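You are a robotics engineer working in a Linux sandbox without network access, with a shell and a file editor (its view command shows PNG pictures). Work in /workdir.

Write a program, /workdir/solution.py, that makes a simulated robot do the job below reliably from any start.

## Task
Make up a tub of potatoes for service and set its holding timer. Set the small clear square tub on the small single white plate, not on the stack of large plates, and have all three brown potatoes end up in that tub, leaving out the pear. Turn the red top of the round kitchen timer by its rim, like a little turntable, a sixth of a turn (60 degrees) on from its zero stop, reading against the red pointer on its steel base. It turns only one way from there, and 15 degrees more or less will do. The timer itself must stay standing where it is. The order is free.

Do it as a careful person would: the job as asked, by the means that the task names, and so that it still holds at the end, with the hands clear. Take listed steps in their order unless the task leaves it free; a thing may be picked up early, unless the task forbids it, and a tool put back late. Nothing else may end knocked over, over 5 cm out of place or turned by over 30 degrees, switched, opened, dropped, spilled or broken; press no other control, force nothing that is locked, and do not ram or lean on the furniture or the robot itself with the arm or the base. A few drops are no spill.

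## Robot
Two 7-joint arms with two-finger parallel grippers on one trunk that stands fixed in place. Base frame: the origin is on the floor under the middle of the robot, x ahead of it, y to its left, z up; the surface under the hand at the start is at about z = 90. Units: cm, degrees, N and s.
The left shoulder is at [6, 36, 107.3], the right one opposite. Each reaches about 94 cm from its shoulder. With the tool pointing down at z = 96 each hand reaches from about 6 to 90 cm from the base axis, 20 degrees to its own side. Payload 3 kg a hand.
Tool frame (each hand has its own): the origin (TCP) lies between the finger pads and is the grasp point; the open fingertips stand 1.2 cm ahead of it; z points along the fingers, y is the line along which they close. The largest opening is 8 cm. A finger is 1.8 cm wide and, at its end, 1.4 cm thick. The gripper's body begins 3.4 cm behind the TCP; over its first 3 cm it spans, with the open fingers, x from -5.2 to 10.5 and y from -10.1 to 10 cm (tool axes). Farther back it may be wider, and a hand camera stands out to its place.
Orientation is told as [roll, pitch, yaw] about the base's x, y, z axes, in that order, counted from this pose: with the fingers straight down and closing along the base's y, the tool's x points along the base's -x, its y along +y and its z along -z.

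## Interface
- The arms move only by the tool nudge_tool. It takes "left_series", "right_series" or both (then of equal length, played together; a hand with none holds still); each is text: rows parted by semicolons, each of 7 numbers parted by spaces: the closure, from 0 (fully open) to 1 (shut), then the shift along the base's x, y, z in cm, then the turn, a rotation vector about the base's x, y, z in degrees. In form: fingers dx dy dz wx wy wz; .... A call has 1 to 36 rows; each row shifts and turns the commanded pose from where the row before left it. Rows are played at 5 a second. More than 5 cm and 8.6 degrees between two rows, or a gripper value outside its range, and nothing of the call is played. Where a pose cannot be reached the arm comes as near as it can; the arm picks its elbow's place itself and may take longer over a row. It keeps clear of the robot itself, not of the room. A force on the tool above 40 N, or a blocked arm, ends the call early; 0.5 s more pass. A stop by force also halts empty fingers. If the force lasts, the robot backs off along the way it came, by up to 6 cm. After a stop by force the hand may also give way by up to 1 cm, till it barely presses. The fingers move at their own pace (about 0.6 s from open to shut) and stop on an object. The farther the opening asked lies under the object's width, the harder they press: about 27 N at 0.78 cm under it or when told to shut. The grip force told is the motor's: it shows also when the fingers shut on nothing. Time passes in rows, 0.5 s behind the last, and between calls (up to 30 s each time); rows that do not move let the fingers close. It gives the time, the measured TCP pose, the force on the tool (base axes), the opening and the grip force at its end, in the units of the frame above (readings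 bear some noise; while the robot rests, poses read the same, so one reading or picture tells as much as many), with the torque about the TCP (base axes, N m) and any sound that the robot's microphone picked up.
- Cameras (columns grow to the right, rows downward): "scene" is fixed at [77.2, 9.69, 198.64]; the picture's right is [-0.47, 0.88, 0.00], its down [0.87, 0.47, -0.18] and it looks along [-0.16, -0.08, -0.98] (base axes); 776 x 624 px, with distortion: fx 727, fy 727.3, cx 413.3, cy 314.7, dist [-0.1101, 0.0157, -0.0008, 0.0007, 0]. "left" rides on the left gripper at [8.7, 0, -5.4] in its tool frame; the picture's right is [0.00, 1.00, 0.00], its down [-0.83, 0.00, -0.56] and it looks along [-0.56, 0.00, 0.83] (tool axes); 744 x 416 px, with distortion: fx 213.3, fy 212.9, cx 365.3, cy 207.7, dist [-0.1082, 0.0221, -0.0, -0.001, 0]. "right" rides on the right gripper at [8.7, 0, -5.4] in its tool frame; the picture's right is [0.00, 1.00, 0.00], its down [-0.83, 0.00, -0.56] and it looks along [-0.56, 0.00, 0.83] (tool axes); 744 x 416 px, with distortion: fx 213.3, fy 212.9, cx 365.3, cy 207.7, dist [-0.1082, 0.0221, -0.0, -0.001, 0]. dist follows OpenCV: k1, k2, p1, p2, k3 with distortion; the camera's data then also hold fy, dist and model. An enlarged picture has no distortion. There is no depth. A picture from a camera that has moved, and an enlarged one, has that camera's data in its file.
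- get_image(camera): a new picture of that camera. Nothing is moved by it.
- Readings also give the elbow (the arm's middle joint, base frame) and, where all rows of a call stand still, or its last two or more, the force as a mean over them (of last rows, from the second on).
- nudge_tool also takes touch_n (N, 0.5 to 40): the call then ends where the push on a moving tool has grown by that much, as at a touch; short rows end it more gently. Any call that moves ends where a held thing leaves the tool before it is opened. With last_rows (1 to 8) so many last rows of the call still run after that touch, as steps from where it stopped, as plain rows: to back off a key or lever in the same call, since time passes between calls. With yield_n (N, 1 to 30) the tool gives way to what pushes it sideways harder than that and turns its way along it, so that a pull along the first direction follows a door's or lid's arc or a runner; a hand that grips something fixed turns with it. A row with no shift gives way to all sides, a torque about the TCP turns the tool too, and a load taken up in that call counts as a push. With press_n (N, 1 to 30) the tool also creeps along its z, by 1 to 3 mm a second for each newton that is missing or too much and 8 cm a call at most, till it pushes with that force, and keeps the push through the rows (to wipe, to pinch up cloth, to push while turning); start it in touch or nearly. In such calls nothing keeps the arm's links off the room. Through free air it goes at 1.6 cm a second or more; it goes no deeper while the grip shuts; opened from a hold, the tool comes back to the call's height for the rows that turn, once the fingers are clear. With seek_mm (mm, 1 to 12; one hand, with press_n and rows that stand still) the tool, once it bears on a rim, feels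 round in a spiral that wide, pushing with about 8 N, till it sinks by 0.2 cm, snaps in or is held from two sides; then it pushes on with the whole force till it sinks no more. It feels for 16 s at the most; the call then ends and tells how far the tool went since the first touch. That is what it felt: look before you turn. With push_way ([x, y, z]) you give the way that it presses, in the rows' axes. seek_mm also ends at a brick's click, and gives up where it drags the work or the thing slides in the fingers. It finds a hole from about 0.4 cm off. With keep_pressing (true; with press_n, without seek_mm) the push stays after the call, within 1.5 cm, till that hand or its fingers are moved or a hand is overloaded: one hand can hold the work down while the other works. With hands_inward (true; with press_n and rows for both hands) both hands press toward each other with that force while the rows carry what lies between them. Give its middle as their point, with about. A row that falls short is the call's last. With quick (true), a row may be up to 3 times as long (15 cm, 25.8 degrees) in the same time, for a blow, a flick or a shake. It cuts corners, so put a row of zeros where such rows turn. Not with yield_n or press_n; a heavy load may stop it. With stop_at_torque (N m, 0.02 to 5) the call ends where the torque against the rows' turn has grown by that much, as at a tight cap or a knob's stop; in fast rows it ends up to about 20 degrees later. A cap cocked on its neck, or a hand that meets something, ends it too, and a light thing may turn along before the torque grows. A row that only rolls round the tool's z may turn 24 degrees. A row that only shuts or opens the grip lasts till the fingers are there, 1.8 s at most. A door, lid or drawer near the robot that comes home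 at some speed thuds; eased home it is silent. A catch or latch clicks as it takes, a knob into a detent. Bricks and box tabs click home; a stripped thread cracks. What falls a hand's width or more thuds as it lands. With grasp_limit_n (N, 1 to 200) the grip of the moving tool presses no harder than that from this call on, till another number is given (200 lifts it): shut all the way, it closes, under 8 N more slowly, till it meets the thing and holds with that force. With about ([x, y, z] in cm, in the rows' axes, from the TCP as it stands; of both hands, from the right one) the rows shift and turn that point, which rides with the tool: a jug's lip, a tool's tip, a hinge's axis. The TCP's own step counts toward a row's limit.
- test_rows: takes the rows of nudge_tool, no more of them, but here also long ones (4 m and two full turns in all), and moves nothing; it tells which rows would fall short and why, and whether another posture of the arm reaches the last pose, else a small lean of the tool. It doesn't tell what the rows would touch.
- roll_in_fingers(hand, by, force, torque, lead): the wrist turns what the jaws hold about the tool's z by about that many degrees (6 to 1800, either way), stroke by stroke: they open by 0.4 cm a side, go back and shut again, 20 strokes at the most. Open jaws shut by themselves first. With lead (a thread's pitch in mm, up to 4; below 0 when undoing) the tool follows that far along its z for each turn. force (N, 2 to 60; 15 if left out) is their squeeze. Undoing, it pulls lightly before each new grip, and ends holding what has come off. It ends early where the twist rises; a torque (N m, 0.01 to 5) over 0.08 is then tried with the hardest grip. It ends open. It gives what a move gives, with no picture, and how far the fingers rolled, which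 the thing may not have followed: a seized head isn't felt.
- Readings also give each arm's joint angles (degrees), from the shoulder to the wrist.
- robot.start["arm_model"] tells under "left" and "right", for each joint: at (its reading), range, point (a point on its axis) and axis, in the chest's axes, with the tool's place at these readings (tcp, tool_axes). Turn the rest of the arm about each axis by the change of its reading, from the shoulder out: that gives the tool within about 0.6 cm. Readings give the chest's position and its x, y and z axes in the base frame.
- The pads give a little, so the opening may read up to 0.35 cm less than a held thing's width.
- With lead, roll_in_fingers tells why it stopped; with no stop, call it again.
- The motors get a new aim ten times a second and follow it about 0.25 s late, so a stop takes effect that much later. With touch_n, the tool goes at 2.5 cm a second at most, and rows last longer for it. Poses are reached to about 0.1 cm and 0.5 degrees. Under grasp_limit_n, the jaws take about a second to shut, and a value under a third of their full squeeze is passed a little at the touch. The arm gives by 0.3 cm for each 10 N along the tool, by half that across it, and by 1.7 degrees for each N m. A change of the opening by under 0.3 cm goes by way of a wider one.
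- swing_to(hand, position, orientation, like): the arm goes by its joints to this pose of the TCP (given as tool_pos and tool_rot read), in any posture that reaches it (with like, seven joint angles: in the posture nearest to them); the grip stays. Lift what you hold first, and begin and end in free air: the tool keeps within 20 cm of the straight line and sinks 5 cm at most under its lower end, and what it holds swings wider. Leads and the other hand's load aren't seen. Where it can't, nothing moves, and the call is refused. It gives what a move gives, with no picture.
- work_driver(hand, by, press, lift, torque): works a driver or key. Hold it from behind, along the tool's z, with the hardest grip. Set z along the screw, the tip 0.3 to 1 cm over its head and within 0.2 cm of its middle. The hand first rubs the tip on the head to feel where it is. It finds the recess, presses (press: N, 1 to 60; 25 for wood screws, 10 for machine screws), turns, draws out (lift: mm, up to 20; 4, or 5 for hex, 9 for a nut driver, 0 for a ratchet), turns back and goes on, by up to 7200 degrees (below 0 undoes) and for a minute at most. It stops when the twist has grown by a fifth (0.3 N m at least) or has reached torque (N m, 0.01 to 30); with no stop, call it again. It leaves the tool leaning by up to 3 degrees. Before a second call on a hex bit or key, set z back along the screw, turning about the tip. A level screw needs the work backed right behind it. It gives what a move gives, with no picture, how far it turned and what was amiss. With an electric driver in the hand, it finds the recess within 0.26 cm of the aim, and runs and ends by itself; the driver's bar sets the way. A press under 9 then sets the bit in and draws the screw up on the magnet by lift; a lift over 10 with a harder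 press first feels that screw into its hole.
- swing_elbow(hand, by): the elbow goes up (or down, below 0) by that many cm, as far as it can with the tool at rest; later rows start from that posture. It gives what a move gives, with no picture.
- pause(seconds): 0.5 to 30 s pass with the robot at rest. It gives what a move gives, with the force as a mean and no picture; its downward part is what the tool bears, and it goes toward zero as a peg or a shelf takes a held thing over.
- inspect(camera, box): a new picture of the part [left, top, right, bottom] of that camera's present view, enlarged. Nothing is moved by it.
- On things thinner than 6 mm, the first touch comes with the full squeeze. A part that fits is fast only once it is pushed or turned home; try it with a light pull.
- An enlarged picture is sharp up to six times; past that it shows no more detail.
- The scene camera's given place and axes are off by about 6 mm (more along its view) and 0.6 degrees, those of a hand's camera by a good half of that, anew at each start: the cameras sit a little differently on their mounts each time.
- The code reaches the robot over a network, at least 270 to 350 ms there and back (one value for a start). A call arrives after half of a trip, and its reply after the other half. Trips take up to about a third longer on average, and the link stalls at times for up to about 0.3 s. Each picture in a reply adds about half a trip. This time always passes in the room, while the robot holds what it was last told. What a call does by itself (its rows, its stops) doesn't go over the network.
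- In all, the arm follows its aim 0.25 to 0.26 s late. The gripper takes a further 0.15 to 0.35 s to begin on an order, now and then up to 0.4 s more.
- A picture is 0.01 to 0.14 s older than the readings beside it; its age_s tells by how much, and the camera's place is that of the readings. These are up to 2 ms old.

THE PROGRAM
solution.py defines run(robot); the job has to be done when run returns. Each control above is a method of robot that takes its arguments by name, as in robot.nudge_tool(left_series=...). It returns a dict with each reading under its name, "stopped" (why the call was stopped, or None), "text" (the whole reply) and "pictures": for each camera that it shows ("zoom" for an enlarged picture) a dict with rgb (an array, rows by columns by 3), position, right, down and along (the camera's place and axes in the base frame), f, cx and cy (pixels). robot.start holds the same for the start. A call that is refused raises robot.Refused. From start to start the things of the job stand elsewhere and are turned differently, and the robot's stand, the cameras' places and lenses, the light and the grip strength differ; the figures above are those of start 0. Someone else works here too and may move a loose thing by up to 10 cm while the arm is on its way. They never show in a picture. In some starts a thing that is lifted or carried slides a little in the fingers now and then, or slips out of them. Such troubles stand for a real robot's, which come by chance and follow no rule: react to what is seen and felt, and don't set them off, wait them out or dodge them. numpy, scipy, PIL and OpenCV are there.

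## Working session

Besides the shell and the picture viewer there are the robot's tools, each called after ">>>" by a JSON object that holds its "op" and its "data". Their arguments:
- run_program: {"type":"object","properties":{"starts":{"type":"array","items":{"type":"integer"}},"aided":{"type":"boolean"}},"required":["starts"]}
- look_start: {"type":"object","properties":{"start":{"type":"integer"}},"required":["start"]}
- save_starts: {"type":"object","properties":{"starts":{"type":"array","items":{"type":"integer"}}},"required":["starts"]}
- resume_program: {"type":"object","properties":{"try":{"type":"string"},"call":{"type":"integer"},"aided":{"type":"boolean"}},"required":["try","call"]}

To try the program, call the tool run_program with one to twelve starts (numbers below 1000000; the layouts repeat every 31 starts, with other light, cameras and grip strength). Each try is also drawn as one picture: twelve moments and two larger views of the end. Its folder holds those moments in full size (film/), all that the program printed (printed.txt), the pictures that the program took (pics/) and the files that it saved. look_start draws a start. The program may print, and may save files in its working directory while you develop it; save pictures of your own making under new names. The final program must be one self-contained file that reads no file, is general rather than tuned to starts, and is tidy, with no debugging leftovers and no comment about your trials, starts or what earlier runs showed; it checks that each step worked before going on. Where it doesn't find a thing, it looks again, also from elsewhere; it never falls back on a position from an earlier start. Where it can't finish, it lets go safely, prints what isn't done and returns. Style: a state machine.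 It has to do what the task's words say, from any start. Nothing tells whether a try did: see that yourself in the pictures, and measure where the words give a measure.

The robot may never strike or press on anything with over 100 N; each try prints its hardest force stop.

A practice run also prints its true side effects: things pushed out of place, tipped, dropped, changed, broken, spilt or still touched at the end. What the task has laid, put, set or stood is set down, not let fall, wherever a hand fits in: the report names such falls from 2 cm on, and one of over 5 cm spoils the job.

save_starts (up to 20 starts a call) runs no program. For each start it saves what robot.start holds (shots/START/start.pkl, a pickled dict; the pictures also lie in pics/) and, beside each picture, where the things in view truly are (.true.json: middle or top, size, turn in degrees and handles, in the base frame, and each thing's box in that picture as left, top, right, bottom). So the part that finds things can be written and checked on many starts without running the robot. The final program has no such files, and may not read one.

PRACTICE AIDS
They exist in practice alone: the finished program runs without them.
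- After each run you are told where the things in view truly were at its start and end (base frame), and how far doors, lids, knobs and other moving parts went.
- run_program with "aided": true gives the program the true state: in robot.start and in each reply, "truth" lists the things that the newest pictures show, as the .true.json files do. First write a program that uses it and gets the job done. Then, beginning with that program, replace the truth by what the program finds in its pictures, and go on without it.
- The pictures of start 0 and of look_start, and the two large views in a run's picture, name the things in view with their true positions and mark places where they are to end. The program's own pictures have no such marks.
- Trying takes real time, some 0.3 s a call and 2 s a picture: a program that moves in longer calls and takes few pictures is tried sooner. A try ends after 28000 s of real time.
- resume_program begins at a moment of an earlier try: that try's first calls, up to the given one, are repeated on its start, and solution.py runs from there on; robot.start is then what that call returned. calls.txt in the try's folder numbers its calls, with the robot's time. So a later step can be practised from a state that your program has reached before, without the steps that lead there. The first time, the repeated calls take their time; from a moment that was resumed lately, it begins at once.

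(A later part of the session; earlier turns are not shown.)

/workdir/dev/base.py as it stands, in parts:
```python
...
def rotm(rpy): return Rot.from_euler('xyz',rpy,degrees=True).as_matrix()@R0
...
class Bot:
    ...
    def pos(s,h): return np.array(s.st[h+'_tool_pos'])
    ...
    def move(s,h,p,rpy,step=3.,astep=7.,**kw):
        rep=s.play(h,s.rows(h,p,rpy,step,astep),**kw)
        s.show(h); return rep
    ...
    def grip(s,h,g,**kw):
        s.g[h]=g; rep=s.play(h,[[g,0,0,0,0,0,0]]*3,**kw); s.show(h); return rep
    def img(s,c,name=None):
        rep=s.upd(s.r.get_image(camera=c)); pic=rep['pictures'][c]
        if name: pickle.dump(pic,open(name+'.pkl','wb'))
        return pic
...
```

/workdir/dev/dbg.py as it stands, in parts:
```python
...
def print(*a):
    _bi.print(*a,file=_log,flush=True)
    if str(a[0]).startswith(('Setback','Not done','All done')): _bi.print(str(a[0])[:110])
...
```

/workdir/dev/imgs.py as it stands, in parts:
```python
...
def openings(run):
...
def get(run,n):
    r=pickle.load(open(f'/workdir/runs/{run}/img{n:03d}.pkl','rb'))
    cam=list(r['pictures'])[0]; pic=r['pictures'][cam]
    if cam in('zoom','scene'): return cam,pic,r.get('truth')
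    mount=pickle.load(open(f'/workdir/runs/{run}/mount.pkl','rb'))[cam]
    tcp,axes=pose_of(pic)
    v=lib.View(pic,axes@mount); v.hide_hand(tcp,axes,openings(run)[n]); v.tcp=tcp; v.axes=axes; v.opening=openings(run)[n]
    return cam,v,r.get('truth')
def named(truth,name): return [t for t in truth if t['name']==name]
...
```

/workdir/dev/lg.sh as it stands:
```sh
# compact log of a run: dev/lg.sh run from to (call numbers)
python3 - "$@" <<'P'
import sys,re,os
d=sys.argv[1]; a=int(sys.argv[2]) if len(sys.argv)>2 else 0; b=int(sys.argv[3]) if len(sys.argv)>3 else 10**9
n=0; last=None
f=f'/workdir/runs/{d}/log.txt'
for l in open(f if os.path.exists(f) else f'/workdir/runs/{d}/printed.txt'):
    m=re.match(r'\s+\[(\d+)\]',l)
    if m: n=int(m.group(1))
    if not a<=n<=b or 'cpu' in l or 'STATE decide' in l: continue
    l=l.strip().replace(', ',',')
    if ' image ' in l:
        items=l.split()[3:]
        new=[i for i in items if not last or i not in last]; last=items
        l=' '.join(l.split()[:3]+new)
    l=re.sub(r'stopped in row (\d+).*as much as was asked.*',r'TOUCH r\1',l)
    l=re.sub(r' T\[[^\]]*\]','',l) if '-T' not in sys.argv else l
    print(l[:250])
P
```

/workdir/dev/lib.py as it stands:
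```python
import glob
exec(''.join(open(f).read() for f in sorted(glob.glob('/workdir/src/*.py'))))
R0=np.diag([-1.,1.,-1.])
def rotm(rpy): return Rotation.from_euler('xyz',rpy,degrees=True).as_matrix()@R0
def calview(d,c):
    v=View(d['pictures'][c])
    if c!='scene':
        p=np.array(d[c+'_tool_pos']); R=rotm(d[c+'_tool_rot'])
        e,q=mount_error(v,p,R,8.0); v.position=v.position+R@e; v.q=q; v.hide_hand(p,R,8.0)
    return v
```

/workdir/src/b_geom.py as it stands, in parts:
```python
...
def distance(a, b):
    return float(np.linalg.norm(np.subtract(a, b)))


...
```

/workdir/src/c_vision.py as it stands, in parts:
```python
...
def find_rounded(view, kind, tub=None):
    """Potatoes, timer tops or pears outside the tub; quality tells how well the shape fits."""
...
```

>>> {"op": "run_program", "data": {"starts": [3122,3116,3118,3126,3127,3128,3130,3115,3105,3125], "aided": true}}

```text
start 3122: the program ran to its end; ended at 402 s after 157 calls; force stops 0; side effects: none; picture: runs/012_start3122/film.png
truly, at the start (base frame, cm): clear tub middle [76.0, -12.0, 95.0], turned 180.0 degrees; side plate middle [74.0, -31.0, 91.0], turned 180.0 degrees; potato middle [80.6, 5.3, 92.6], turned -176.0 degrees; potato middle [68.0, 20.0, 92.6], turned 180.0 degrees; potato middle [82.0, 22.0, 92.6], turned 180.0 degrees; dial middle [70.4, 10.2, 94.8], turned to 0.0 degrees (shut 0.0, open 355.0); kitchen timer middle [70.4, 10.2, 91.7], turned 103.0 degrees; pear middle [70.0, 32.0, 94.9], turned 180.0 degrees
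truly, at the end (base frame, cm): clear tub middle [73.9, -31.2, 96.2], turned 179.0 degrees; side plate middle [74.0, -31.1, 91.0], turned -180.0 degrees; potato middle [77.0, -29.1, 94.6], turned 136.0 degrees; potato middle [73.6, -31.2, 98.9], turned 142.0 degrees; potato middle [72.2, -32.9, 94.2], turned 129.0 degrees; dial middle [70.4, 10.0, 94.8], turned to 60.8 degrees (shut 0.0, open 355.0); pear middle [70.0, 32.0, 94.9], turned 180.0 degrees; kitchen timer middle [70.4, 10.0, 91.7], turned 101.0 degrees
truly, parts that move: dial turns from 0 (shut) to 355 (open) degrees: 0 at the start, 0 to 62.9 on the way, 60.8 at the end; left clean ware counter sliding door slides from 0 (shut) to 590 (open) mm: 0 at the start, 0 to 0 on the way, 0 at the end
All done.

start 3116: the program ran to its end; ended at 432 s after 173 calls; force stops 0; side effects: none; picture: runs/012_start3116/film.png
truly, at the start (base frame, cm): clear tub middle [76.0, -7.0, 95.0], turned 180.0 degrees; side plate middle [74.0, -26.0, 91.0], turned 180.0 degrees; potato middle [76.5, 16.2, 92.6], turned -10.0 degrees; potato middle [68.0, 25.0, 92.6], turned 180.0 degrees; potato middle [82.0, 27.0, 92.6], turned 180.0 degrees; dial middle [71.7, 6.5, 94.8], turned to 0.0 degrees (shut 0.0, open 355.0); pear middle [70.0, 37.0, 94.9], turned 180.0 degrees; kitchen timer middle [71.7, 6.5, 91.7], turned 110.0 degrees
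truly, at the end (base frame, cm): clear tub middle [74.0, -27.3, 96.2], turned 177.0 degrees; side plate middle [74.0, -26.2, 91.0], turned 179.0 degrees; potato middle [77.1, -25.4, 94.6], turned -52.0 degrees; potato middle [72.2, -25.8, 98.7], turned 114.0 degrees; potato middle [72.0, -28.5, 94.3], turned 122.0 degrees; dial middle [71.9, 6.4, 94.8], turned to 61.2 degrees (shut 0.0, open 355.0); pear middle [70.0, 37.0, 94.9], turned 180.0 degrees; kitchen timer middle [71.9, 6.4, 91.7], turned 107.0 degrees
truly, parts that move: dial turns from 0 (shut) to 355 (open) degrees: 0 at the start, 0 to 63.3 on the way, 61.2 at the end; left clean ware counter sliding door slides from 0 (shut) to 590 (open) mm: 0 at the start, 0 to 0 on the way, 0 at the end
Setback: the left arm did not get through: stopped in row 6 (left hand): the held thing left the tool; the com
All done.

start 3118: the program ran to its end; ended at 390 s after 163 calls; force stops 0; side effects: none; picture: runs/012_start3118/film.png
truly, at the start (base frame, cm): clear tub middle [67.9, 0.5, 95.0], turned -99.0 degrees; side plate middle [74.0, -21.0, 91.0], turned 180.0 degrees; potato middle [80.7, 22.0, 92.6], turned -169.0 degrees; potato middle [66.8, 28.6, 92.6], turned -120.0 degrees; potato middle [82.0, 32.0, 92.6], turned 180.0 degrees; dial middle [70.2, 17.2, 94.8], turned to 0.0 degrees (shut 0.0, open 355.0); pear middle [70.0, 42.0, 94.9], turned 180.0 degrees; kitchen timer middle [70.2, 17.2, 91.7], turned -160.0 degrees
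truly, at the end (base frame, cm): clear tub middle [73.9, -21.7, 96.0], turned -89.0 degrees; side plate middle [73.8, -21.2, 91.0], turned -179.0 degrees; potato middle [72.2, -23.6, 94.2], turned 149.0 degrees; potato middle [75.5, -18.8, 94.5], turned 153.0 degrees; potato middle [75.9, -23.4, 98.2], turned 152.0 degrees; dial middle [69.8, 16.5, 94.8], turned to 62.0 degrees (shut 0.0, open 355.0); kitchen timer middle [69.8, 16.5, 91.7], turned -171.0 degrees; pear middle [70.0, 42.0, 94.9], turned 180.0 degrees
truly, parts that move: dial turns from 0 (shut) to 355 (open) degrees: 0 at the start, 0 to 63.9 on the way, 62 at the end; left clean ware counter sliding door slides from 0 (shut) to 590 (open) mm: 0 at the start, 0 to 0 on the way, 0 at the end
All done.

start 3126: the program ran to its end; ended at 330 s after 139 calls; force stops 0; side effects: none; picture: runs/012_start3126/film.png
truly, at the start (base frame, cm): clear tub middle [65.6, -4.9, 95.0], turned 11.0 degrees; side plate middle [64.0, -26.0, 91.0], turned 180.0 degrees; potato middle [65.5, 10.9, 92.6], turned -3.0 degrees; potato middle [60.3, 24.7, 92.6], turned 170.0 degrees; potato middle [72.0, 27.0, 92.6], turned 180.0 degrees; dial middle [54.1, 10.9, 94.8], turned to 0.0 degrees (shut 0.0, open 355.0); pear middle [60.0, 37.0, 94.9], turned 180.0 degrees
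truly, at the end (base frame, cm): clear tub middle [63.8, -26.2, 96.2], turned -1.0 degrees; side plate middle [64.0, -26.1, 91.0], turned -179.0 degrees; potato middle [61.4, -27.7, 94.3], turned -46.0 degrees; potato middle [63.1, -26.6, 98.7], turned 138.0 degrees; potato middle [66.7, -24.1, 94.5], turned 135.0 degrees; dial middle [54.2, 10.8, 94.8], turned to 62.6 degrees (shut 0.0, open 355.0); pear middle [60.0, 37.0, 94.9], turned 180.0 degrees; kitchen timer middle [54.2, 10.8, 91.7], turned 127.0 degrees; washing up bowl middle [94.0, -19.0, 97.5], turned -90.0 degrees
truly, parts that move: dial turns from 0 (shut) to 355 (open) degrees: 0 at the start, 0 to 64.6 on the way, 62.6 at the end; left clean ware counter sliding door slides from 0 (shut) to 590 (open) mm: 0 at the start, 0 to 0 on the way, 0 at the end
All done.

start 3127: the program ran to its end; ended at 393 s after 157 calls; force stops 0; side effects: none; picture: runs/012_start3127/film.png
truly, at the start (base frame, cm): clear tub middle [76.0, -2.0, 95.0], turned 180.0 degrees; side plate middle [74.0, -21.0, 91.0], turned 180.0 degrees; potato middle [80.0, 18.1, 92.6], turned -27.0 degrees; potato middle [67.7, 28.5, 92.6], turned -69.0 degrees; potato middle [82.0, 32.0, 92.6], turned 180.0 degrees; dial middle [68.0, 12.3, 94.8], turned to 0.0 degrees (shut 0.0, open 355.0); pear middle [70.0, 42.0, 94.9], turned 180.0 degrees; kitchen timer middle [68.0, 12.3, 91.7], turned 109.0 degrees
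truly, at the end (base frame, cm): clear tub middle [73.9, -21.7, 96.2], turned 176.0 degrees; side plate middle [73.9, -21.2, 91.0], turned 179.0 degrees; potato middle [71.3, -23.2, 94.3], turned -45.0 degrees; potato middle [76.8, -19.7, 94.2], turned -43.0 degrees; potato middle [73.6, -22.2, 98.7], turned 126.0 degrees; dial middle [67.9, 12.2, 94.8], turned to 62.0 degrees (shut 0.0, open 355.0); kitchen timer middle [67.9, 12.2, 91.7], turned 108.0 degrees; pear middle [70.0, 42.0, 94.9], turned 180.0 degrees
truly, parts that move: dial turns from 0 (shut) to 355 (open) degrees: 0 at the start, 0 to 64.2 on the way, 62 at the end; left clean ware counter sliding door slides from 0 (shut) to 590 (open) mm: 0 at the start, 0 to 0 on the way, 0 at the end
All done.

start 3128: the program ran to its end; ended at 348 s after 141 calls; force stops 0; side effects: none; picture: runs/012_start3128/film.png
truly, at the start (base frame, cm): clear tub middle [76.0, -2.0, 95.0], turned 180.0 degrees; side plate middle [74.0, -21.0, 91.0], turned 180.0 degrees; potato middle [78.8, 15.7, 92.6], turned 151.0 degrees; potato middle [66.8, 30.0, 92.6], turned -13.0 degrees; potato middle [82.0, 32.0, 92.6], turned 180.0 degrees; dial middle [66.3, 12.1, 94.8], turned to 0.0 degrees (shut 0.0, open 355.0); kitchen timer middle [66.3, 12.1, 91.7], turned -20.0 degrees
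truly, at the end (base frame, cm): clear tub middle [73.8, -21.3, 96.2], turned 177.0 degrees; side plate middle [73.9, -21.1, 91.0], turned 179.0 degrees; potato middle [72.0, -22.7, 94.2], turned 139.0 degrees; potato middle [74.6, -22.8, 98.7], turned -45.0 degrees; potato middle [76.9, -19.6, 94.5], turned 128.0 degrees; dial middle [66.6, 11.8, 94.8], turned to 56.8 degrees (shut 0.0, open 355.0); kitchen timer middle [66.6, 11.8, 91.7], turned -27.0 degrees; pear middle [70.0, 42.0, 94.9], turned 180.0 degrees
truly, parts that move: dial turns from 0 (shut) to 355 (open) degrees: 0 at the start, 0 to 58.7 on the way, 56.8 at the end; left clean ware counter sliding door slides from 0 (shut) to 590 (open) mm: 0 at the start, 0 to 0 on the way, 0 at the end
All done.

start 3130: the program ran to its end; ended at 354 s after 141 calls; force stops 0; side effects: none; picture: runs/012_start3130/film.png
truly, at the start (base frame, cm): clear tub middle [68.6, -5.3, 95.0], turned -86.0 degrees; side plate middle [69.0, -26.0, 91.0], turned -180.0 degrees; potato middle [75.1, 15.6, 92.6], turned -3.0 degrees; potato middle [65.6, 25.1, 92.6], turned 178.0 degrees; potato middle [77.0, 27.0, 92.6], turned -180.0 degrees; dial middle [57.0, 16.5, 94.8], turned to 0.0 degrees (shut 0.0, open 355.0); pear middle [65.0, 37.0, 94.9], turned 180.0 degrees; kitchen timer middle [57.0, 16.5, 91.7], turned 4.0 degrees
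truly, at the end (base frame, cm): clear tub middle [69.0, -26.1, 96.2], turned -89.0 degrees; side plate middle [69.0, -26.0, 91.0], turned -180.0 degrees; potato middle [67.2, -28.4, 94.2], turned -38.0 degrees; potato middle [68.0, -26.8, 98.7], turned 146.0 degrees; potato middle [70.7, -23.5, 94.5], turned 138.0 degrees; dial middle [57.1, 16.4, 94.8], turned to 62.3 degrees (shut 0.0, open 355.0); kitchen timer middle [57.1, 16.4, 91.7], turned 2.0 degrees; pear middle [65.0, 37.0, 94.9], turned 180.0 degrees
truly, parts that move: dial turns from 0 (shut) to 355 (open) degrees: 0 at the start, 0 to 64.5 on the way, 62.3 at the end; left clean ware counter sliding door slides from 0 (shut) to 590 (open) mm: 0 at the start, 0 to 0 on the way, 0 at the end
All done.

start 3115: the program ran to its end; ended at 440 s after 181 calls; force stops 0; side effects: none; picture: runs/012_start3115/film.png
truly, at the start (base frame, cm): clear tub middle [67.5, -3.1, 95.0], turned -85.0 degrees; side plate middle [69.0, -26.0, 91.0], turned 180.0 degrees; potato middle [75.4, 13.9, 92.6], turned -92.0 degrees; potato middle [62.3, 25.1, 92.6], turned 168.0 degrees; potato middle [76.3, 29.3, 92.6], turned 18.0 degrees; dial middle [62.7, 15.0, 94.8], turned to 0.0 degrees (shut 0.0, open 355.0); pear middle [65.0, 37.0, 94.9], turned 180.0 degrees; kitchen timer middle [62.7, 15.0, 91.7], turned 178.0 degrees
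truly, at the end (base frame, cm): clear tub middle [69.0, -26.1, 96.2], turned -89.0 degrees; side plate middle [69.0, -26.0, 91.0], turned -180.0 degrees; potato middle [67.5, -28.5, 94.2], turned 146.0 degrees; potato middle [68.4, -26.1, 98.9], turned 143.0 degrees; potato middle [70.6, -23.2, 94.4], turned -42.0 degrees; dial middle [62.5, 14.8, 94.8], turned to 61.2 degrees (shut 0.0, open 355.0); kitchen timer middle [62.5, 14.8, 91.7], turned 175.0 degrees; pear middle [65.0, 37.0, 94.9], turned 180.0 degrees
truly, parts that move: dial turns from 0 (shut) to 355 (open) degrees: 0 at the start, 0 to 63.2 on the way, 61.2 at the end; left clean ware counter sliding door slides from 0 (shut) to 590 (open) mm: 0 at the start, 0 to 0 on the way, 0 at the end
Setback: the hand met something on its way down
Setback: the left arm did not get through: stopped in row 5 (left hand): the held thing left the tool; the com
All done.

start 3105: the program ran to its end; ended at 393 s after 157 calls; force stops 0; side effects: none; picture: runs/012_start3105/film.png
truly, at the start (base frame, cm): clear tub middle [61.8, 2.3, 95.0], turned -169.0 degrees; side plate middle [69.0, -21.0, 91.0], turned -180.0 degrees; potato middle [77.5, 12.1, 92.6], turned -91.0 degrees; potato middle [63.7, 28.0, 92.6], turned -144.0 degrees; potato middle [77.0, 32.0, 92.6], turned -180.0 degrees; dial middle [61.6, 17.1, 94.8], turned to 0.0 degrees (shut 0.0, open 355.0); pear middle [65.0, 42.0, 94.9], turned 180.0 degrees; kitchen timer middle [61.6, 17.1, 91.7], turned 97.0 degrees
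truly, at the end (base frame, cm): clear tub middle [69.2, -21.3, 96.2], turned 174.0 degrees; side plate middle [68.8, -21.1, 91.0], turned 180.0 degrees; potato middle [66.7, -22.8, 94.2], turned -46.0 degrees; potato middle [71.8, -19.4, 94.5], turned 148.0 degrees; potato middle [68.9, -22.0, 98.8], turned 127.0 degrees; dial middle [61.3, 17.0, 94.8], turned to 61.9 degrees (shut 0.0, open 355.0); kitchen timer middle [61.3, 17.0, 91.7], turned 94.0 degrees; pear middle [65.0, 42.0, 94.9], turned 180.0 degrees; drying cloth middle [73.9, -48.1, 90.3]
truly, parts that move: dial turns from 0 (shut) to 355 (open) degrees: 0 at the start, 0 to 64.3 on the way, 61.9 at the end; left clean ware counter sliding door slides from 0 (shut) to 590 (open) mm: 0 at the start, 0 to 0 on the way, 0 at the end
All done.

start 3125: the program ran to its end; ended at 419 s after 163 calls; force stops 0; side effects: none; picture: runs/012_start3125/film.png
truly, at the start (base frame, cm): clear tub middle [63.4, -4.0, 95.0], turned -17.0 degrees; side plate middle [69.0, -26.0, 91.0], turned -180.0 degrees; potato middle [75.3, 13.3, 92.6], turned -50.0 degrees; potato middle [63.0, 25.0, 92.6], turned -180.0 degrees; potato middle [75.2, 27.7, 92.6], turned -129.0 degrees; dial middle [63.1, 14.0, 94.8], turned to 0.0 degrees (shut 0.0, open 355.0); pear middle [65.0, 37.0, 94.9], turned 180.0 degrees; kitchen timer middle [63.1, 14.0, 91.7], turned -106.0 degrees
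truly, at the end (base frame, cm): clear tub middle [68.8, -26.2, 96.2], turned -2.0 degrees; side plate middle [69.0, -26.1, 91.0], turned 179.0 degrees; potato middle [66.7, -27.6, 94.3], turned -53.0 degrees; potato middle [67.7, -26.3, 98.8], turned 135.0 degrees; potato middle [71.8, -24.4, 94.5], turned 125.0 degrees; dial middle [63.3, 13.9, 94.8], turned to 60.8 degrees (shut 0.0, open 355.0); kitchen timer middle [63.3, 13.9, 91.7], turned -109.0 degrees; pear middle [65.0, 37.0, 94.9], turned 180.0 degrees
truly, parts that move: dial turns from 0 (shut) to 355 (open) degrees: 0 at the start, 0 to 62.6 on the way, 60.8 at the end; left clean ware counter sliding door slides from 0 (shut) to 590 (open) mm: 0 at the start, 0 to 0 on the way, 0 at the end
All done.
```

```bash
cd /workdir
cp -r src dev/src_v3; bash dev/ev.sh 012
```

```text
== 012_start3105 timer 0.0 63.2 heaps 1:50 2:88 3:115
   [155] decide All done.
== 012_start3115 timer 0.0 62.2 heaps 1:49 2:95 3:118
   [11] grasp_tub Setback: the hand met something on its way down
   [108] relay_potato slide 6.02->0.0
   [108] relay_potato Setback: the left arm did not get through: stopped in row 5 (left hand): the held thing left the tool; the commanded pose is now the measured one
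   [179] decide All done.
== 012_start3116 timer 0.2 62.5 heaps 1:46 2:92 3:110
   [12] place_tub slide 0.27->0.66
   [96] relay_potato slide 6.03->0.99
   [96] relay_potato Setback: the left arm did not get through: stopped in row 6 (left hand): the held thing left the tool; the commanded pose is now the measured one
   [97] recover slide 0.99->0.02
   [171] decide All done.
== 012_start3118 timer 0.2 54.8 63.0 heaps 1:51 2:95 3:134
   [12] place_tub slide 0.31->0.59
   [161] decide All done.
== 012_start3122 timer 0.0 62.0 heaps 1:47 2:100 3:112
   [155] decide All done.
== 012_start3125 timer 0.8 62.0 heaps 1:46 1:47 2:88 3:107
   [161] decide All done.
== 012_start3126 timer 0.5 63.8 heaps 1:45 2:91 3:105
   [137] decide All done.
== 012_start3127 timer 0.2 63.2 heaps 1:52 2:86 3:113
   [155] decide All done.
== 012_start3128 timer 0.0 57.8 heaps 1:47 2:91 3:119
   [139] decide All done.
== 012_start3130 timer 0.0 62.8 heaps 1:51 2:98 3:112
   [139] decide All done.
```

```bash
cd /workdir && bash dev/lg.sh 012_start3115 105 117 | cut -c1-210; echo; bash dev/lg.sh 012_start3116 93 104 | cut -c1-210; echo; for r in 3118 3128 3130; do grep -B4 -A2 press_n runs/012_start$r/log.txt | cut -c1-260 | sed -e 's/tub\[.*dial/dial/' -e 's/pear.*timer/ timer/'; done
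```

```text
[105] image left tub[69.0,-26.1,96.2]y-89.0t0 plate[69.0,-26.0,91.0]y-180.0t0 potato[67.5,-28.5,94.2]y146.0t0 potato[62.3,25.1,92.6]y168.0t0 potato[70.7,-23.5,94.5]y-41.0t37 dial[62.7,15.0,94.8]y0.0t timer[62.7
[106] t272.2 l [62.26,25.06,93.32] [8.2,0.1,-34.9] F[0.9,-0.5,-0.4] w8.01 q6,14,7 {'touch_n': 4.0}
[107] t274.6 l [62.31,25.08,93.53] [8.3,-0.1,-34.5] F[-1.6,0.9,4.4] w6.02 q6,13,7 {'grasp_limit_n': 200}
STATE relay_potato | loaded 2 heap 95 | plate(68.8,-26.2,0,q0.80) tub(69.0,-26.1,-89,q0.83) timer(62.6,15.0,112,q0.94) potato(62.2,25.1,161,q0.98) pear(64.6,36.7,-140,q0.73)
[108] t277.9 l [62.22,25.09,97.94] [8.2,-0.3,-34.6] F[-0.2,-0.3,1.5] w0.0 q5,9,8  stopped in row 5 (left hand): the held thing left the tool; the commanded pose is now the measured one
Setback: the left arm did not get through: stopped in row 5 (left hand): the held thing left the tool; the commanded pose is now the measured one
STATE recover | loaded 2 heap 95 | plate(68.8,-26.2,0,q0.80) tub(69.0,-26.1,-89,q0.83) timer(62.6,15.0,112,q0.94) potato(62.2,25.1,161,q0.98) pear(64.6,36.7,-140,q0.73)
[109] t279.1 l [62.25,25.08,97.83] [8.2,-0.2,-34.6] F[-0.2,-1.1,1.3] w0.0 q5,9,8
[110] t280.9 l [62.25,25.08,97.83] [8.2,-0.2,-34.6] F[-0.2,1.0,0.2] w5.97 q5,9,8
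[111] t282.8 l [62.3,25.05,107.85] [8.2,-0.3,-34.6] F[0.4,-0.3,-0.6] w5.97 q5,2,8
[112] t284.4 l [62.3,25.06,107.85] [8.2,-0.3,-34.6] F[-0.3,0.1,0.8] w7.95 q5,2,8
STATE survey | loaded 2 heap 95 | plate(68.8,-26.2,0,q0.80) tub(69.0,-26.1,-89,q0.83)
[113] t286.5 l [56.98,22.09,119.69] [-0.2,0.2,-0.1] F[0.4,-0.5,-0.1] w7.95 q6,-6,9
[114] t289.0 r [56.89,-19.81,120.16] [0.1,-0.3,-0.1] F[-0.2,-0.4,0.1] w7.99 q6,-6,11
[115] image left potato[61.6,22.5,92.5]y153.0t39
[116] image right
STATE grasp_potato | loaded 2 heap 95 | plate(68.8,-26.2,0,q0.80) tub(69.0,-26.1,-89,q0.83) timer(62.6,15.0,109,q0.91) potato(61.6,22.5,158,q0.98) pear(64.5,36.6,-139,q0.74)
[117] t294.6 r [54.06,-39.96,118.01] [0.3,-0.4,-0.1] F[-1.1,0.6,0.0] w7.99 q-2,-15,-2

[93] image left tub[74.0,-27.3,96.2]y177.0t5 plate[74.0,-26.2,91.0]y179.0t0 potato[77.1,-25.4,94.6]y-52.0t72 potato[68.0,25.0,92.6]y180.0t0 potato[72.0,-28.8,94.3]y122.0t5 dial[71.7,6.5,94.8]y0.0t pear[70.0,37.
[94] t253.8 l [67.97,25.09,93.38] [14.7,0.3,-10.2] F[0.3,-0.2,-0.7] w8.0 q16,24,-3 {'touch_n': 4.0}
[95] t256.0 l [67.97,25.06,93.39] [14.9,0.4,-10.2] F[0.8,-0.6,-0.7] w6.03 q16,24,-3 {'grasp_limit_n': 200}
STATE relay_potato | loaded 2 heap 92 | plate(73.8,-26.3,0,q0.90) tub(73.5,-27.8,-1,q0.70) timer(71.9,6.1,129,q0.89) potato(68.0,25.0,170,q0.97) pear(69.6,36.5,-144,q0.62)
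[96] t258.9 l [68.0,25.16,99.68] [15.0,0.3,-10.4] F[0.6,0.5,1.1] w0.99 q16,19,-3  stopped in row 6 (left hand): the held thing left the tool; the commanded pose is now the measured one
Setback: the left arm did not get through: stopped in row 6 (left hand): the held thing left the tool; the commanded pose is now the measured one
STATE recover | loaded 2 heap 92 | plate(73.8,-26.3,0,q0.90) tub(73.5,-27.8,-1,q0.70) timer(71.9,6.1,129,q0.89) potato(68.0,25.0,170,q0.97) pear(69.6,36.5,-144,q0.62)
[97] t260.2 l [68.01,25.1,99.57] [15.0,0.4,-10.4] F[-0.6,-0.2,0.1] w0.02 q16,19,-3
[98] t262.4 l [68.01,25.1,99.57] [15.0,0.4,-10.4] F[0.1,0.2,0.4] w6.05 q16,19,-3
[99] t264.1 l [67.97,25.08,107.87] [14.9,0.4,-10.4] F[-0.3,-0.1,0.3] w6.05 q16,15,-3
[100] t265.6 l [67.97,25.08,107.86] [15.0,0.4,-10.4] F[-0.5,0.5,-0.1] w8.0 q16,15,-3
STATE survey | loaded 2 heap 92 | plate(73.8,-26.3,0,q0.90) tub(73.5,-27.8,-1,q0.70)
[101] t267.9 l [56.96,21.9,119.77] [-0.2,0.0,0.1] F[0.9,0.3,0.4] w8.0 q16,-6,-1
[102] t270.4 r [56.96,-19.88,119.9] [-0.1,0.0,0.0] F[0.2,-0.8,-0.2] w7.99 q6,-5,11
[103] image left potato[66.6,24.2,92.6]y166.0t0
[104] image right
STATE grasp_potato | loaded 2 heap 92 | plate(73.8,-26.3,0,q0.90) tub(73.5,-27.8,-1,q0.70) timer(71.2,6.1,59,q0.98) potato(66.7,24.0,155,q0.94) pear(69.6,36.4,-146,q0.61)

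   [136] t335.4 l [69.87, 17.25, 103.33] [0.0, 0.1, 0.0] F[0.1, -0.1, 0.4] T[0.01, -0.01, -0.04] w7.98 q11,23,7   
   [137] image left dial[70.2,17.2,94.8]y0.0t timer[70.2,17.2,91.7]y-160.0t0 pear[70.0,42.0,94.9]y180
   [138] t341.2 l [69.75, 17.14, 95.21] [0.0, 0.1, -0.1] F[-0.3, -0.4, -0.1] T[-0.04, 0.01, 0.0] w7.98 q11,27,6 {'touch_n': 4.0}  
   [139] t343.4 l [69.74, 17.14, 95.21] [-0.1, 0.1, -0.1] F[1.0, -0.6, -0.4] T[-0.01, 0.01, 0.01] w6.14 q11,27,6 {'grasp_limit_n': 20}  
   [140] t349.2 l [69.86, 17.11, 95.22] [0.0, -0.1, -65.4] F[1.4, -0.2, 7.0] T[0.02, 0.06, 0.0] w6.16 q2,28,17 {'press_n': 6}  
   [141] t351.4 l [69.85, 17.11, 95.22] [-0.1, -0.1, -65.4] F[0.0, 1.3, -0.7] T[0.01, 0.04, -0.02] w8.01 q2,28,17   
   [142] t353.4 l [69.69, 17.28, 102.82] [-0.1, -0.1, -65.4] F[0.4, -0.4, -0.5] T[0.02, 0.02, -0.02] w8.01 q1,23,18   
--
   [148] t362.1 l [69.75, 16.79, 102.84] [-0.2, 0.1, -69.9] F[-0.2, -0.1, -0.6] T[0.0, -0.02, -0.02] w8.01 q2,24,18   
   [149] image left dial[70.1,16.7,94.8]y54.1t timer[70.1,16.7,91.7]y-170.0t0 pear[70.0,42.0,94.9]y18
   [150] t368.0 l [69.69, 16.8, 94.8] [-0.2, 0.1, -69.9] F[-0.4, 0.2, -0.1] T[-0.01, 0.0, -0.01] w8.01 q2,28,17 {'touch_n': 4.0}  
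   [151] t370.2 l [69.68, 16.8, 94.81] [-0.2, 0.1, -69.9] F[0.2, -0.4, -0.2] T[0.0, 0.01, 0.02] w6.08 q2,28,17 {'grasp_limit_n': 20}  
   [152] t373.0 l [69.74, 16.78, 94.81] [-0.2, 0.1, -81.1] F[-0.1, 0.7, 4.4] T[0.0, 0.1, 0.0] w6.08 q1,29,18 {'press_n': 6}  
   [153] t375.1 l [69.73, 16.78, 94.81] [-0.2, 0.1, -81.2] F[-0.2, -0.8, 0.8] T[0.02, -0.03, 0.01] w7.98 q1,29,18   
   [154] t377.1 l [69.67, 16.77, 102.49] [-0.2, 0.1, -81.2] F[0.0, 0.3, 0.5] T[0.04, 0.0, 0.03] w7.98 q0,24,20   
   [126] t315.1 l [66.19, 11.65, 103.46] [-0.1, 0.0, 79.9] F[-0.3, 0.3, 0.8] T[0.01, 0.0, 0.0] w8.02 q21,19,1   
   [127] image left dial[66.3,12.1,94.8]y0.0t timer[66.3,12.1,91.7]y-20.0t0 pear[70.0,42.0,94.9]y180.
   [128] t321.0 l [66.23, 11.77, 95.29] [-0.1, 0.0, 79.9] F[-0.4, 0.1, -0.3] T[-0.03, 0.0, 0.01] w8.02 q21,24,1 {'touch_n': 4.0}  
   [129] t323.2 l [66.24, 11.75, 95.31] [-0.1, 0.0, 79.9] F[1.6, 0.3, 0.5] T[-0.01, 0.02, -0.01] w6.08 q21,24,1 {'grasp_limit_n': 20}  
   [130] t329.1 l [66.3, 11.74, 95.35] [-0.1, -0.1, 14.1] F[-1.7, 0.8, 7.6] T[0.0, 0.1, 0.02] w6.08 q12,25,11 {'press_n': 6}  
   [131] t331.2 l [66.29, 11.74, 95.34] [-0.1, -0.1, 14.0] F[0.3, -1.1, 0.4] T[-0.01, -0.01, 0.02] w7.96 q12,25,11   
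   [132] t333.2 l [66.27, 11.75, 103.04] [-0.1, -0.1, 14.1] F[0.4, 0.5, -0.4] T[-0.05, 0.0, 0.0] w7.96 q12,20,11   
   [126] t320.5 l [57.11, 16.4, 103.16] [0.0, -0.1, 80.1] F[0.3, -0.3, -0.9] T[0.02, 0.03, -0.01] w7.99 q15,2,6   
   [127] image left dial[57.0,16.5,94.8]y0.0t timer[57.0,16.5,91.7]y4.0t0 pear[65.0,37.0,94.9]y180.0t
   [128] t326.4 l [57.21, 16.59, 95.29] [-0.1, -0.1, 80.1] F[0.6, 0.0, -0.1] T[-0.02, 0.02, 0.03] w7.99 q15,9,6 {'touch_n': 4.0}  
   [129] t328.8 l [57.19, 16.6, 95.25] [0.0, -0.1, 80.1] F[1.1, -0.1, 0.3] T[-0.03, -0.02, -0.03] w6.15 q15,9,6 {'grasp_limit_n': 20}  
   [130] t334.7 l [57.25, 16.46, 95.25] [0.0, -0.3, 14.3] F[0.5, -1.3, 5.9] T[0.04, 0.06, 0.02] w6.15 q10,9,11 {'press_n': 6}  
   [131] t336.8 l [57.24, 16.47, 95.25] [0.1, -0.2, 14.3] F[-0.6, 0.7, 0.4] T[-0.01, 0.0, 0.02] w7.99 q10,9,11   
   [132] t338.8 l [57.06, 16.51, 102.78] [0.1, -0.3, 14.3] F[-0.1, -0.6, -0.7] T[-0.01, -0.04, -0.01] w7.99 q10,2,11   
```

```bash
cd /workdir && cat > /tmp/t.py <<'E'
import sys; sys.path.insert(0,'/workdir/dev')
from imgs import *
from lib import *
for run in sorted(os.listdir('runs')):
    if not run.startswith(('012','009')): continue
    rows=[]
    for n in sorted(openings(run))[-14:]:
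        c,v,t=get(run,n)
        if c=='scene' or v.tcp[2]>104 or not named(t,'dial'): continue
        xy=np.array(named(t,'dial')[0]['centre'][:2])
        d=distance(v.tcp[:2],xy)
        if d>4: continue
        tm=max(find_rounded(v,'timer'),key=lambda k:k.quality)
        e=np.r_[tm.xy-xy,0]@v.axes
        rows.append(f"{'G' if d<1.5 else 'r'}({e[0]:.2f},{e[1]:.2f})")
    print(run,*rows[-6:])
E
python3 /tmp/t.py
```

```text
009_start1022 r(0.34,0.05) G(0.26,0.05) r(0.37,0.05)
009_start2001 r(0.12,-0.06) r(0.11,-0.11) r(0.10,-0.06) G(0.10,-0.06) r(0.09,-0.10)
012_start3105 r(0.08,-0.06) r(0.07,-0.06) r(0.01,-0.17) r(-0.08,-0.20) G(0.07,-0.12) r(-0.21,-0.22)
012_start3115 r(0.14,0.00) r(0.14,-0.08) r(0.11,-0.08) r(0.02,-0.15) G(0.07,-0.10) r(0.02,-0.12)
012_start3116 r(0.10,-0.14) r(-0.00,-0.10) r(-0.10,0.07) r(0.10,-0.14) G(-0.10,-0.01) r(-0.03,-0.15)
012_start3118 r(0.26,-0.07) r(0.17,-0.13) G(0.19,-0.07) r(0.07,-0.15) G(0.11,-0.15) r(0.13,-0.15)
012_start3122 r(0.25,-0.06) r(0.17,-0.09) r(0.03,-0.08) r(0.05,-0.05) G(0.04,-0.11) r(-0.02,-0.14)
012_start3125 r(0.13,-0.08) r(0.19,-0.13) G(0.09,-0.10) r(0.17,-0.15)
012_start3126 r(0.20,0.05) r(0.16,-0.03) r(0.08,-0.08) r(-0.04,-0.05) G(0.06,-0.04) r(-0.12,-0.09)
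012_start3127 r(0.04,-0.12) r(0.00,-0.09) r(-0.05,-0.11) r(-0.03,-0.07) G(-0.01,-0.11) r(-0.04,-0.17)
012_start3128 r(0.29,-0.03) G(0.20,-0.04) r(0.21,-0.01)
012_start3130 r(0.06,0.07) G(-0.11,0.05) r(0.04,0.05)
```

```bash
cd /workdir && head -60 runs/012_start3128/calls.txt | tail -42 | tr '\n' ';'; bash dev/lg.sh 012_start3128 18 34 | cut -c1-200; cat dev/base.py > solution.py && cat >> solution.py <<'E'

def run(robot):
    b=Bot(robot); h='left'
    def tr():
        b.img('left')
        ps=[t for t in b.last['truth'] if t['name']=='potato']
        p=min(ps,key=lambda t:np.linalg.norm(np.array(t['centre'][:2])-b.pos(h)[:2]))
        print('    ',p['centre'],p['yaw'],p['tilt']); return p
    b.move('right',[54,-40,118],[0,0,0])
    b.move(h,[77,16,108],[0,0,0])
    for w,dyaw,pitch,shift in ((3.5,0,0,(0,-8)),(3.5,0,0,(-7,-5)),(4.5,90,0,(0,-8)),(4.5,90,20,(7,0)),(3.5,0,25,(-7,0)),(4,45,-20,(0,7))):
        p=tr(); c=np.array(p['centre']); yaw=(p['yaw']+dyaw+90)%180-90
        print('CASE',w,dyaw,pitch,shift,'yaw',yaw)
        b.grip(h,1-w/8)
        rpy=[0,pitch,yaw]; z=rotm(rpy)[:,2]; top=c+[0,0,2.3]
        b.move(h,top-z*5,rpy)
        b.move(h,top-z*0,rpy,step=0.5,touch_n=3)
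        b.move(h,b.pos(h)+[*shift,0],rpy,step=0.6,press_n=4)
        b.move(h,b.pos(h)+[0,0,8],rpy)
    tr()
E
```

```text
19 45.6 s nudge_tool;20 46.0 s get_image;21 49.8 s nudge_tool;22 52.3 s nudge_tool;23 52.7 s get_image;24 53.4 s get_image;25 61.0 s nudge_tool;26 64.4 s nudge_tool;27 64.8 s get_image;28 71.8 s nudge_tool;29 73.9 s nudge_tool;30 78.3 s nudge_tool;31 80.7 s nudge_tool;32 82.3 s nudge_tool;33 84.0 s nudge_tool;34 85.7 s nudge_tool;35 88.7 s nudge_tool;36 91.2 s nudge_tool;37 91.5 s get_image;38 92.1 s get_image;39 98.5 s nudge_tool;40 102.2 s nudge_tool;41 102.7 s get_image;42 108.5 s nudge_tool;43 110.7 s nudge_tool;44 115.1 s nudge_tool;45 115.4 s get_image;46 117.3 s nudge_tool;47 122.0 s nudge_tool;48 123.5 s nudge_tool;49 125.1 s nudge_tool;50 126.6 s nudge_tool;51 129.0 s nudge_tool;52 129.3 s get_image;53 132.9 s nudge_tool;54 135.3 s nudge_tool;55 135.7 s get_image;56 136.3 s get_image;57 141.4 s nudge_tool;58 145.1 s nudge_tool;59 145.4 s get_image;60 152.4 s nudge_tool;[18] t44.0 r [74.0,-27.98,107.81] [5.1,0.2,0.0] F[-1.0,0.2,0.0] w7.99 q-1,24,8
STATE check_tub | loaded 0 heap 0 | plate(74.0,-21.2,0,q0.93) tub(74.0,-21.2,-0,q1.00) timer(66.1,12.1,106,q0.94) potato(78.2,15.7,139,q0.96) potato(66.5,29.9,168,q0.92) potato(81.4,31.9,-172,q0.90) p
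[19] t45.6 r [77.57,-21.17,109.85] [0.1,0.1,-0.1] F[0.0,0.7,-0.2] w7.99 q7,36,7
[20] image right tub[73.8,-21.0,96.2]y180.0t1 plate[74.0,-21.1,91.0]y180.0t0 potato[78.8,15.7,92.6]y151.0t0 potato[66.8,30.0,92.6]y-13.0t0 potato[82.0,32.0,92.6]y180.0t0 dial[66.3,12.1,94.8]y0.0t pear
STATE survey | loaded 0 heap 0 | plate(74.0,-21.2,0,q0.93) tub(73.3,-21.4,-1,q0.79)
[21] t49.8 r [56.8,-19.95,119.97] [0.2,0.0,-0.1] F[1.1,0.8,0.2] w7.99 q7,-6,10
[22] t52.3 l [56.98,22.14,120.22] [0.1,0.0,0.0] F[-0.3,-0.6,-0.1] w8.0 q5,-6,9
[23] image left
[24] image right
STATE grasp_potato | loaded 0 heap 0 | plate(74.0,-21.2,0,q0.93) tub(73.3,-21.4,-1,q0.79) timer(66.1,12.1,115,q0.95) potato(78.2,15.8,140,q0.97) potato(66.5,29.8,168,q0.92) potato(81.4,31.9,-172,q0.91
[25] t61.0 r [53.83,-40.1,117.92] [0.3,0.0,-0.1] F[0.0,-0.1,1.0] w7.99 q-2,-15,-3
[26] t64.4 l [77.93,15.76,102.49] [0.1,0.1,-39.8] F[0.2,0.6,0.2] w8.0 q8,41,12
[27] image left
[28] t71.8 l [78.36,15.95,93.59] [0.1,0.2,-38.8] F[0.2,0.4,0.1] w8.0 q8,46,11 {'touch_n': 4.0}
[29] t73.9 l [78.37,16.0,93.7] [0.1,0.1,-38.8] F[-0.3,0.2,2.2] w6.48 q8,46,11 {'grasp_limit_n': 200}
STATE relay_potato | loaded 0 heap 0 | plate(74.0,-21.2,0,q0.93) tub(73.3,-21.4,-1,q0.79) timer(66.3,12.2,59,q0.97) potato(78.4,15.9,141,q0.99) potato(81.8,32.1,-168,q0.87) potato(66.5,29.8,168,q0.92)
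[30] t78.3 l [71.85,0.85,96.02] [-0.3,0.1,-15.0] F[0.5,-0.1,-1.6] w6.48 q22,43,9
[31] t80.7 l [71.91,0.86,93.69] [-0.3,0.1,-15.0] F[-0.2,-0.5,-0.6] w6.48 q22,44,9 {'touch_n': 2.5} TOUCH r7
[32] t82.3 l [71.91,0.86,93.69] [-0.3,0.1,-15.0] F[-0.6,-0.2,0.0] w8.01 q22,44,9
[33] t84.0 l [71.9,1.0,99.69] [-0.3,0.1,-15.0] F[-0.4,-0.8,0.0] w8.01 q22,41,9
STATE survey | loaded 0 heap 0 | plate(74.0,-21.2,0,q0.93) tub(73.3,-21.4,-1,q0.79)
[34] t85.7 l [71.96,0.91,107.98] [-0.3,0.1,-15.0] F[0.0,0.1,-0.6] w8.01 q23,41,9
```

```bash
cd /workdir; ls; ls src dev; wc -l src/*.py; cat dev/build.sh
```

```text
__pycache__
dev
pics
runs
shots
solution.py
src
start0
view
zooms.pkl
dev:
base.py
build.sh
data.py
dbg.py
e1.py
e2.py
e3.py
ed.py
ev.sh
imgs.py
lg.sh
lib.py
m2.py
mm.py
mont.py
orthos.pkl
src_v3
summ.py
t1.py
t10.py
t11.py
t12.py
t13.py
t2.py
t3.py
t4.py
t5.py
t6.py
t7.py
t8.py
t9.py
tubs.pkl
v2_dbg.py

src:
a_head.py
b_geom.py
c_vision.py
d_plan.py
e_arm.py
f_job.py
   33 src/a_head.py
   62 src/b_geom.py
  381 src/c_vision.py
  280 src/d_plan.py
  135 src/e_arm.py
  434 src/f_job.py
 1325 total
cd /workdir; cat src/*.py > solution.py; [ "$1" = dbg ] && cat dev/dbg.py >> solution.py; python3 -m py_compile solution.py && wc -l solution.py
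```

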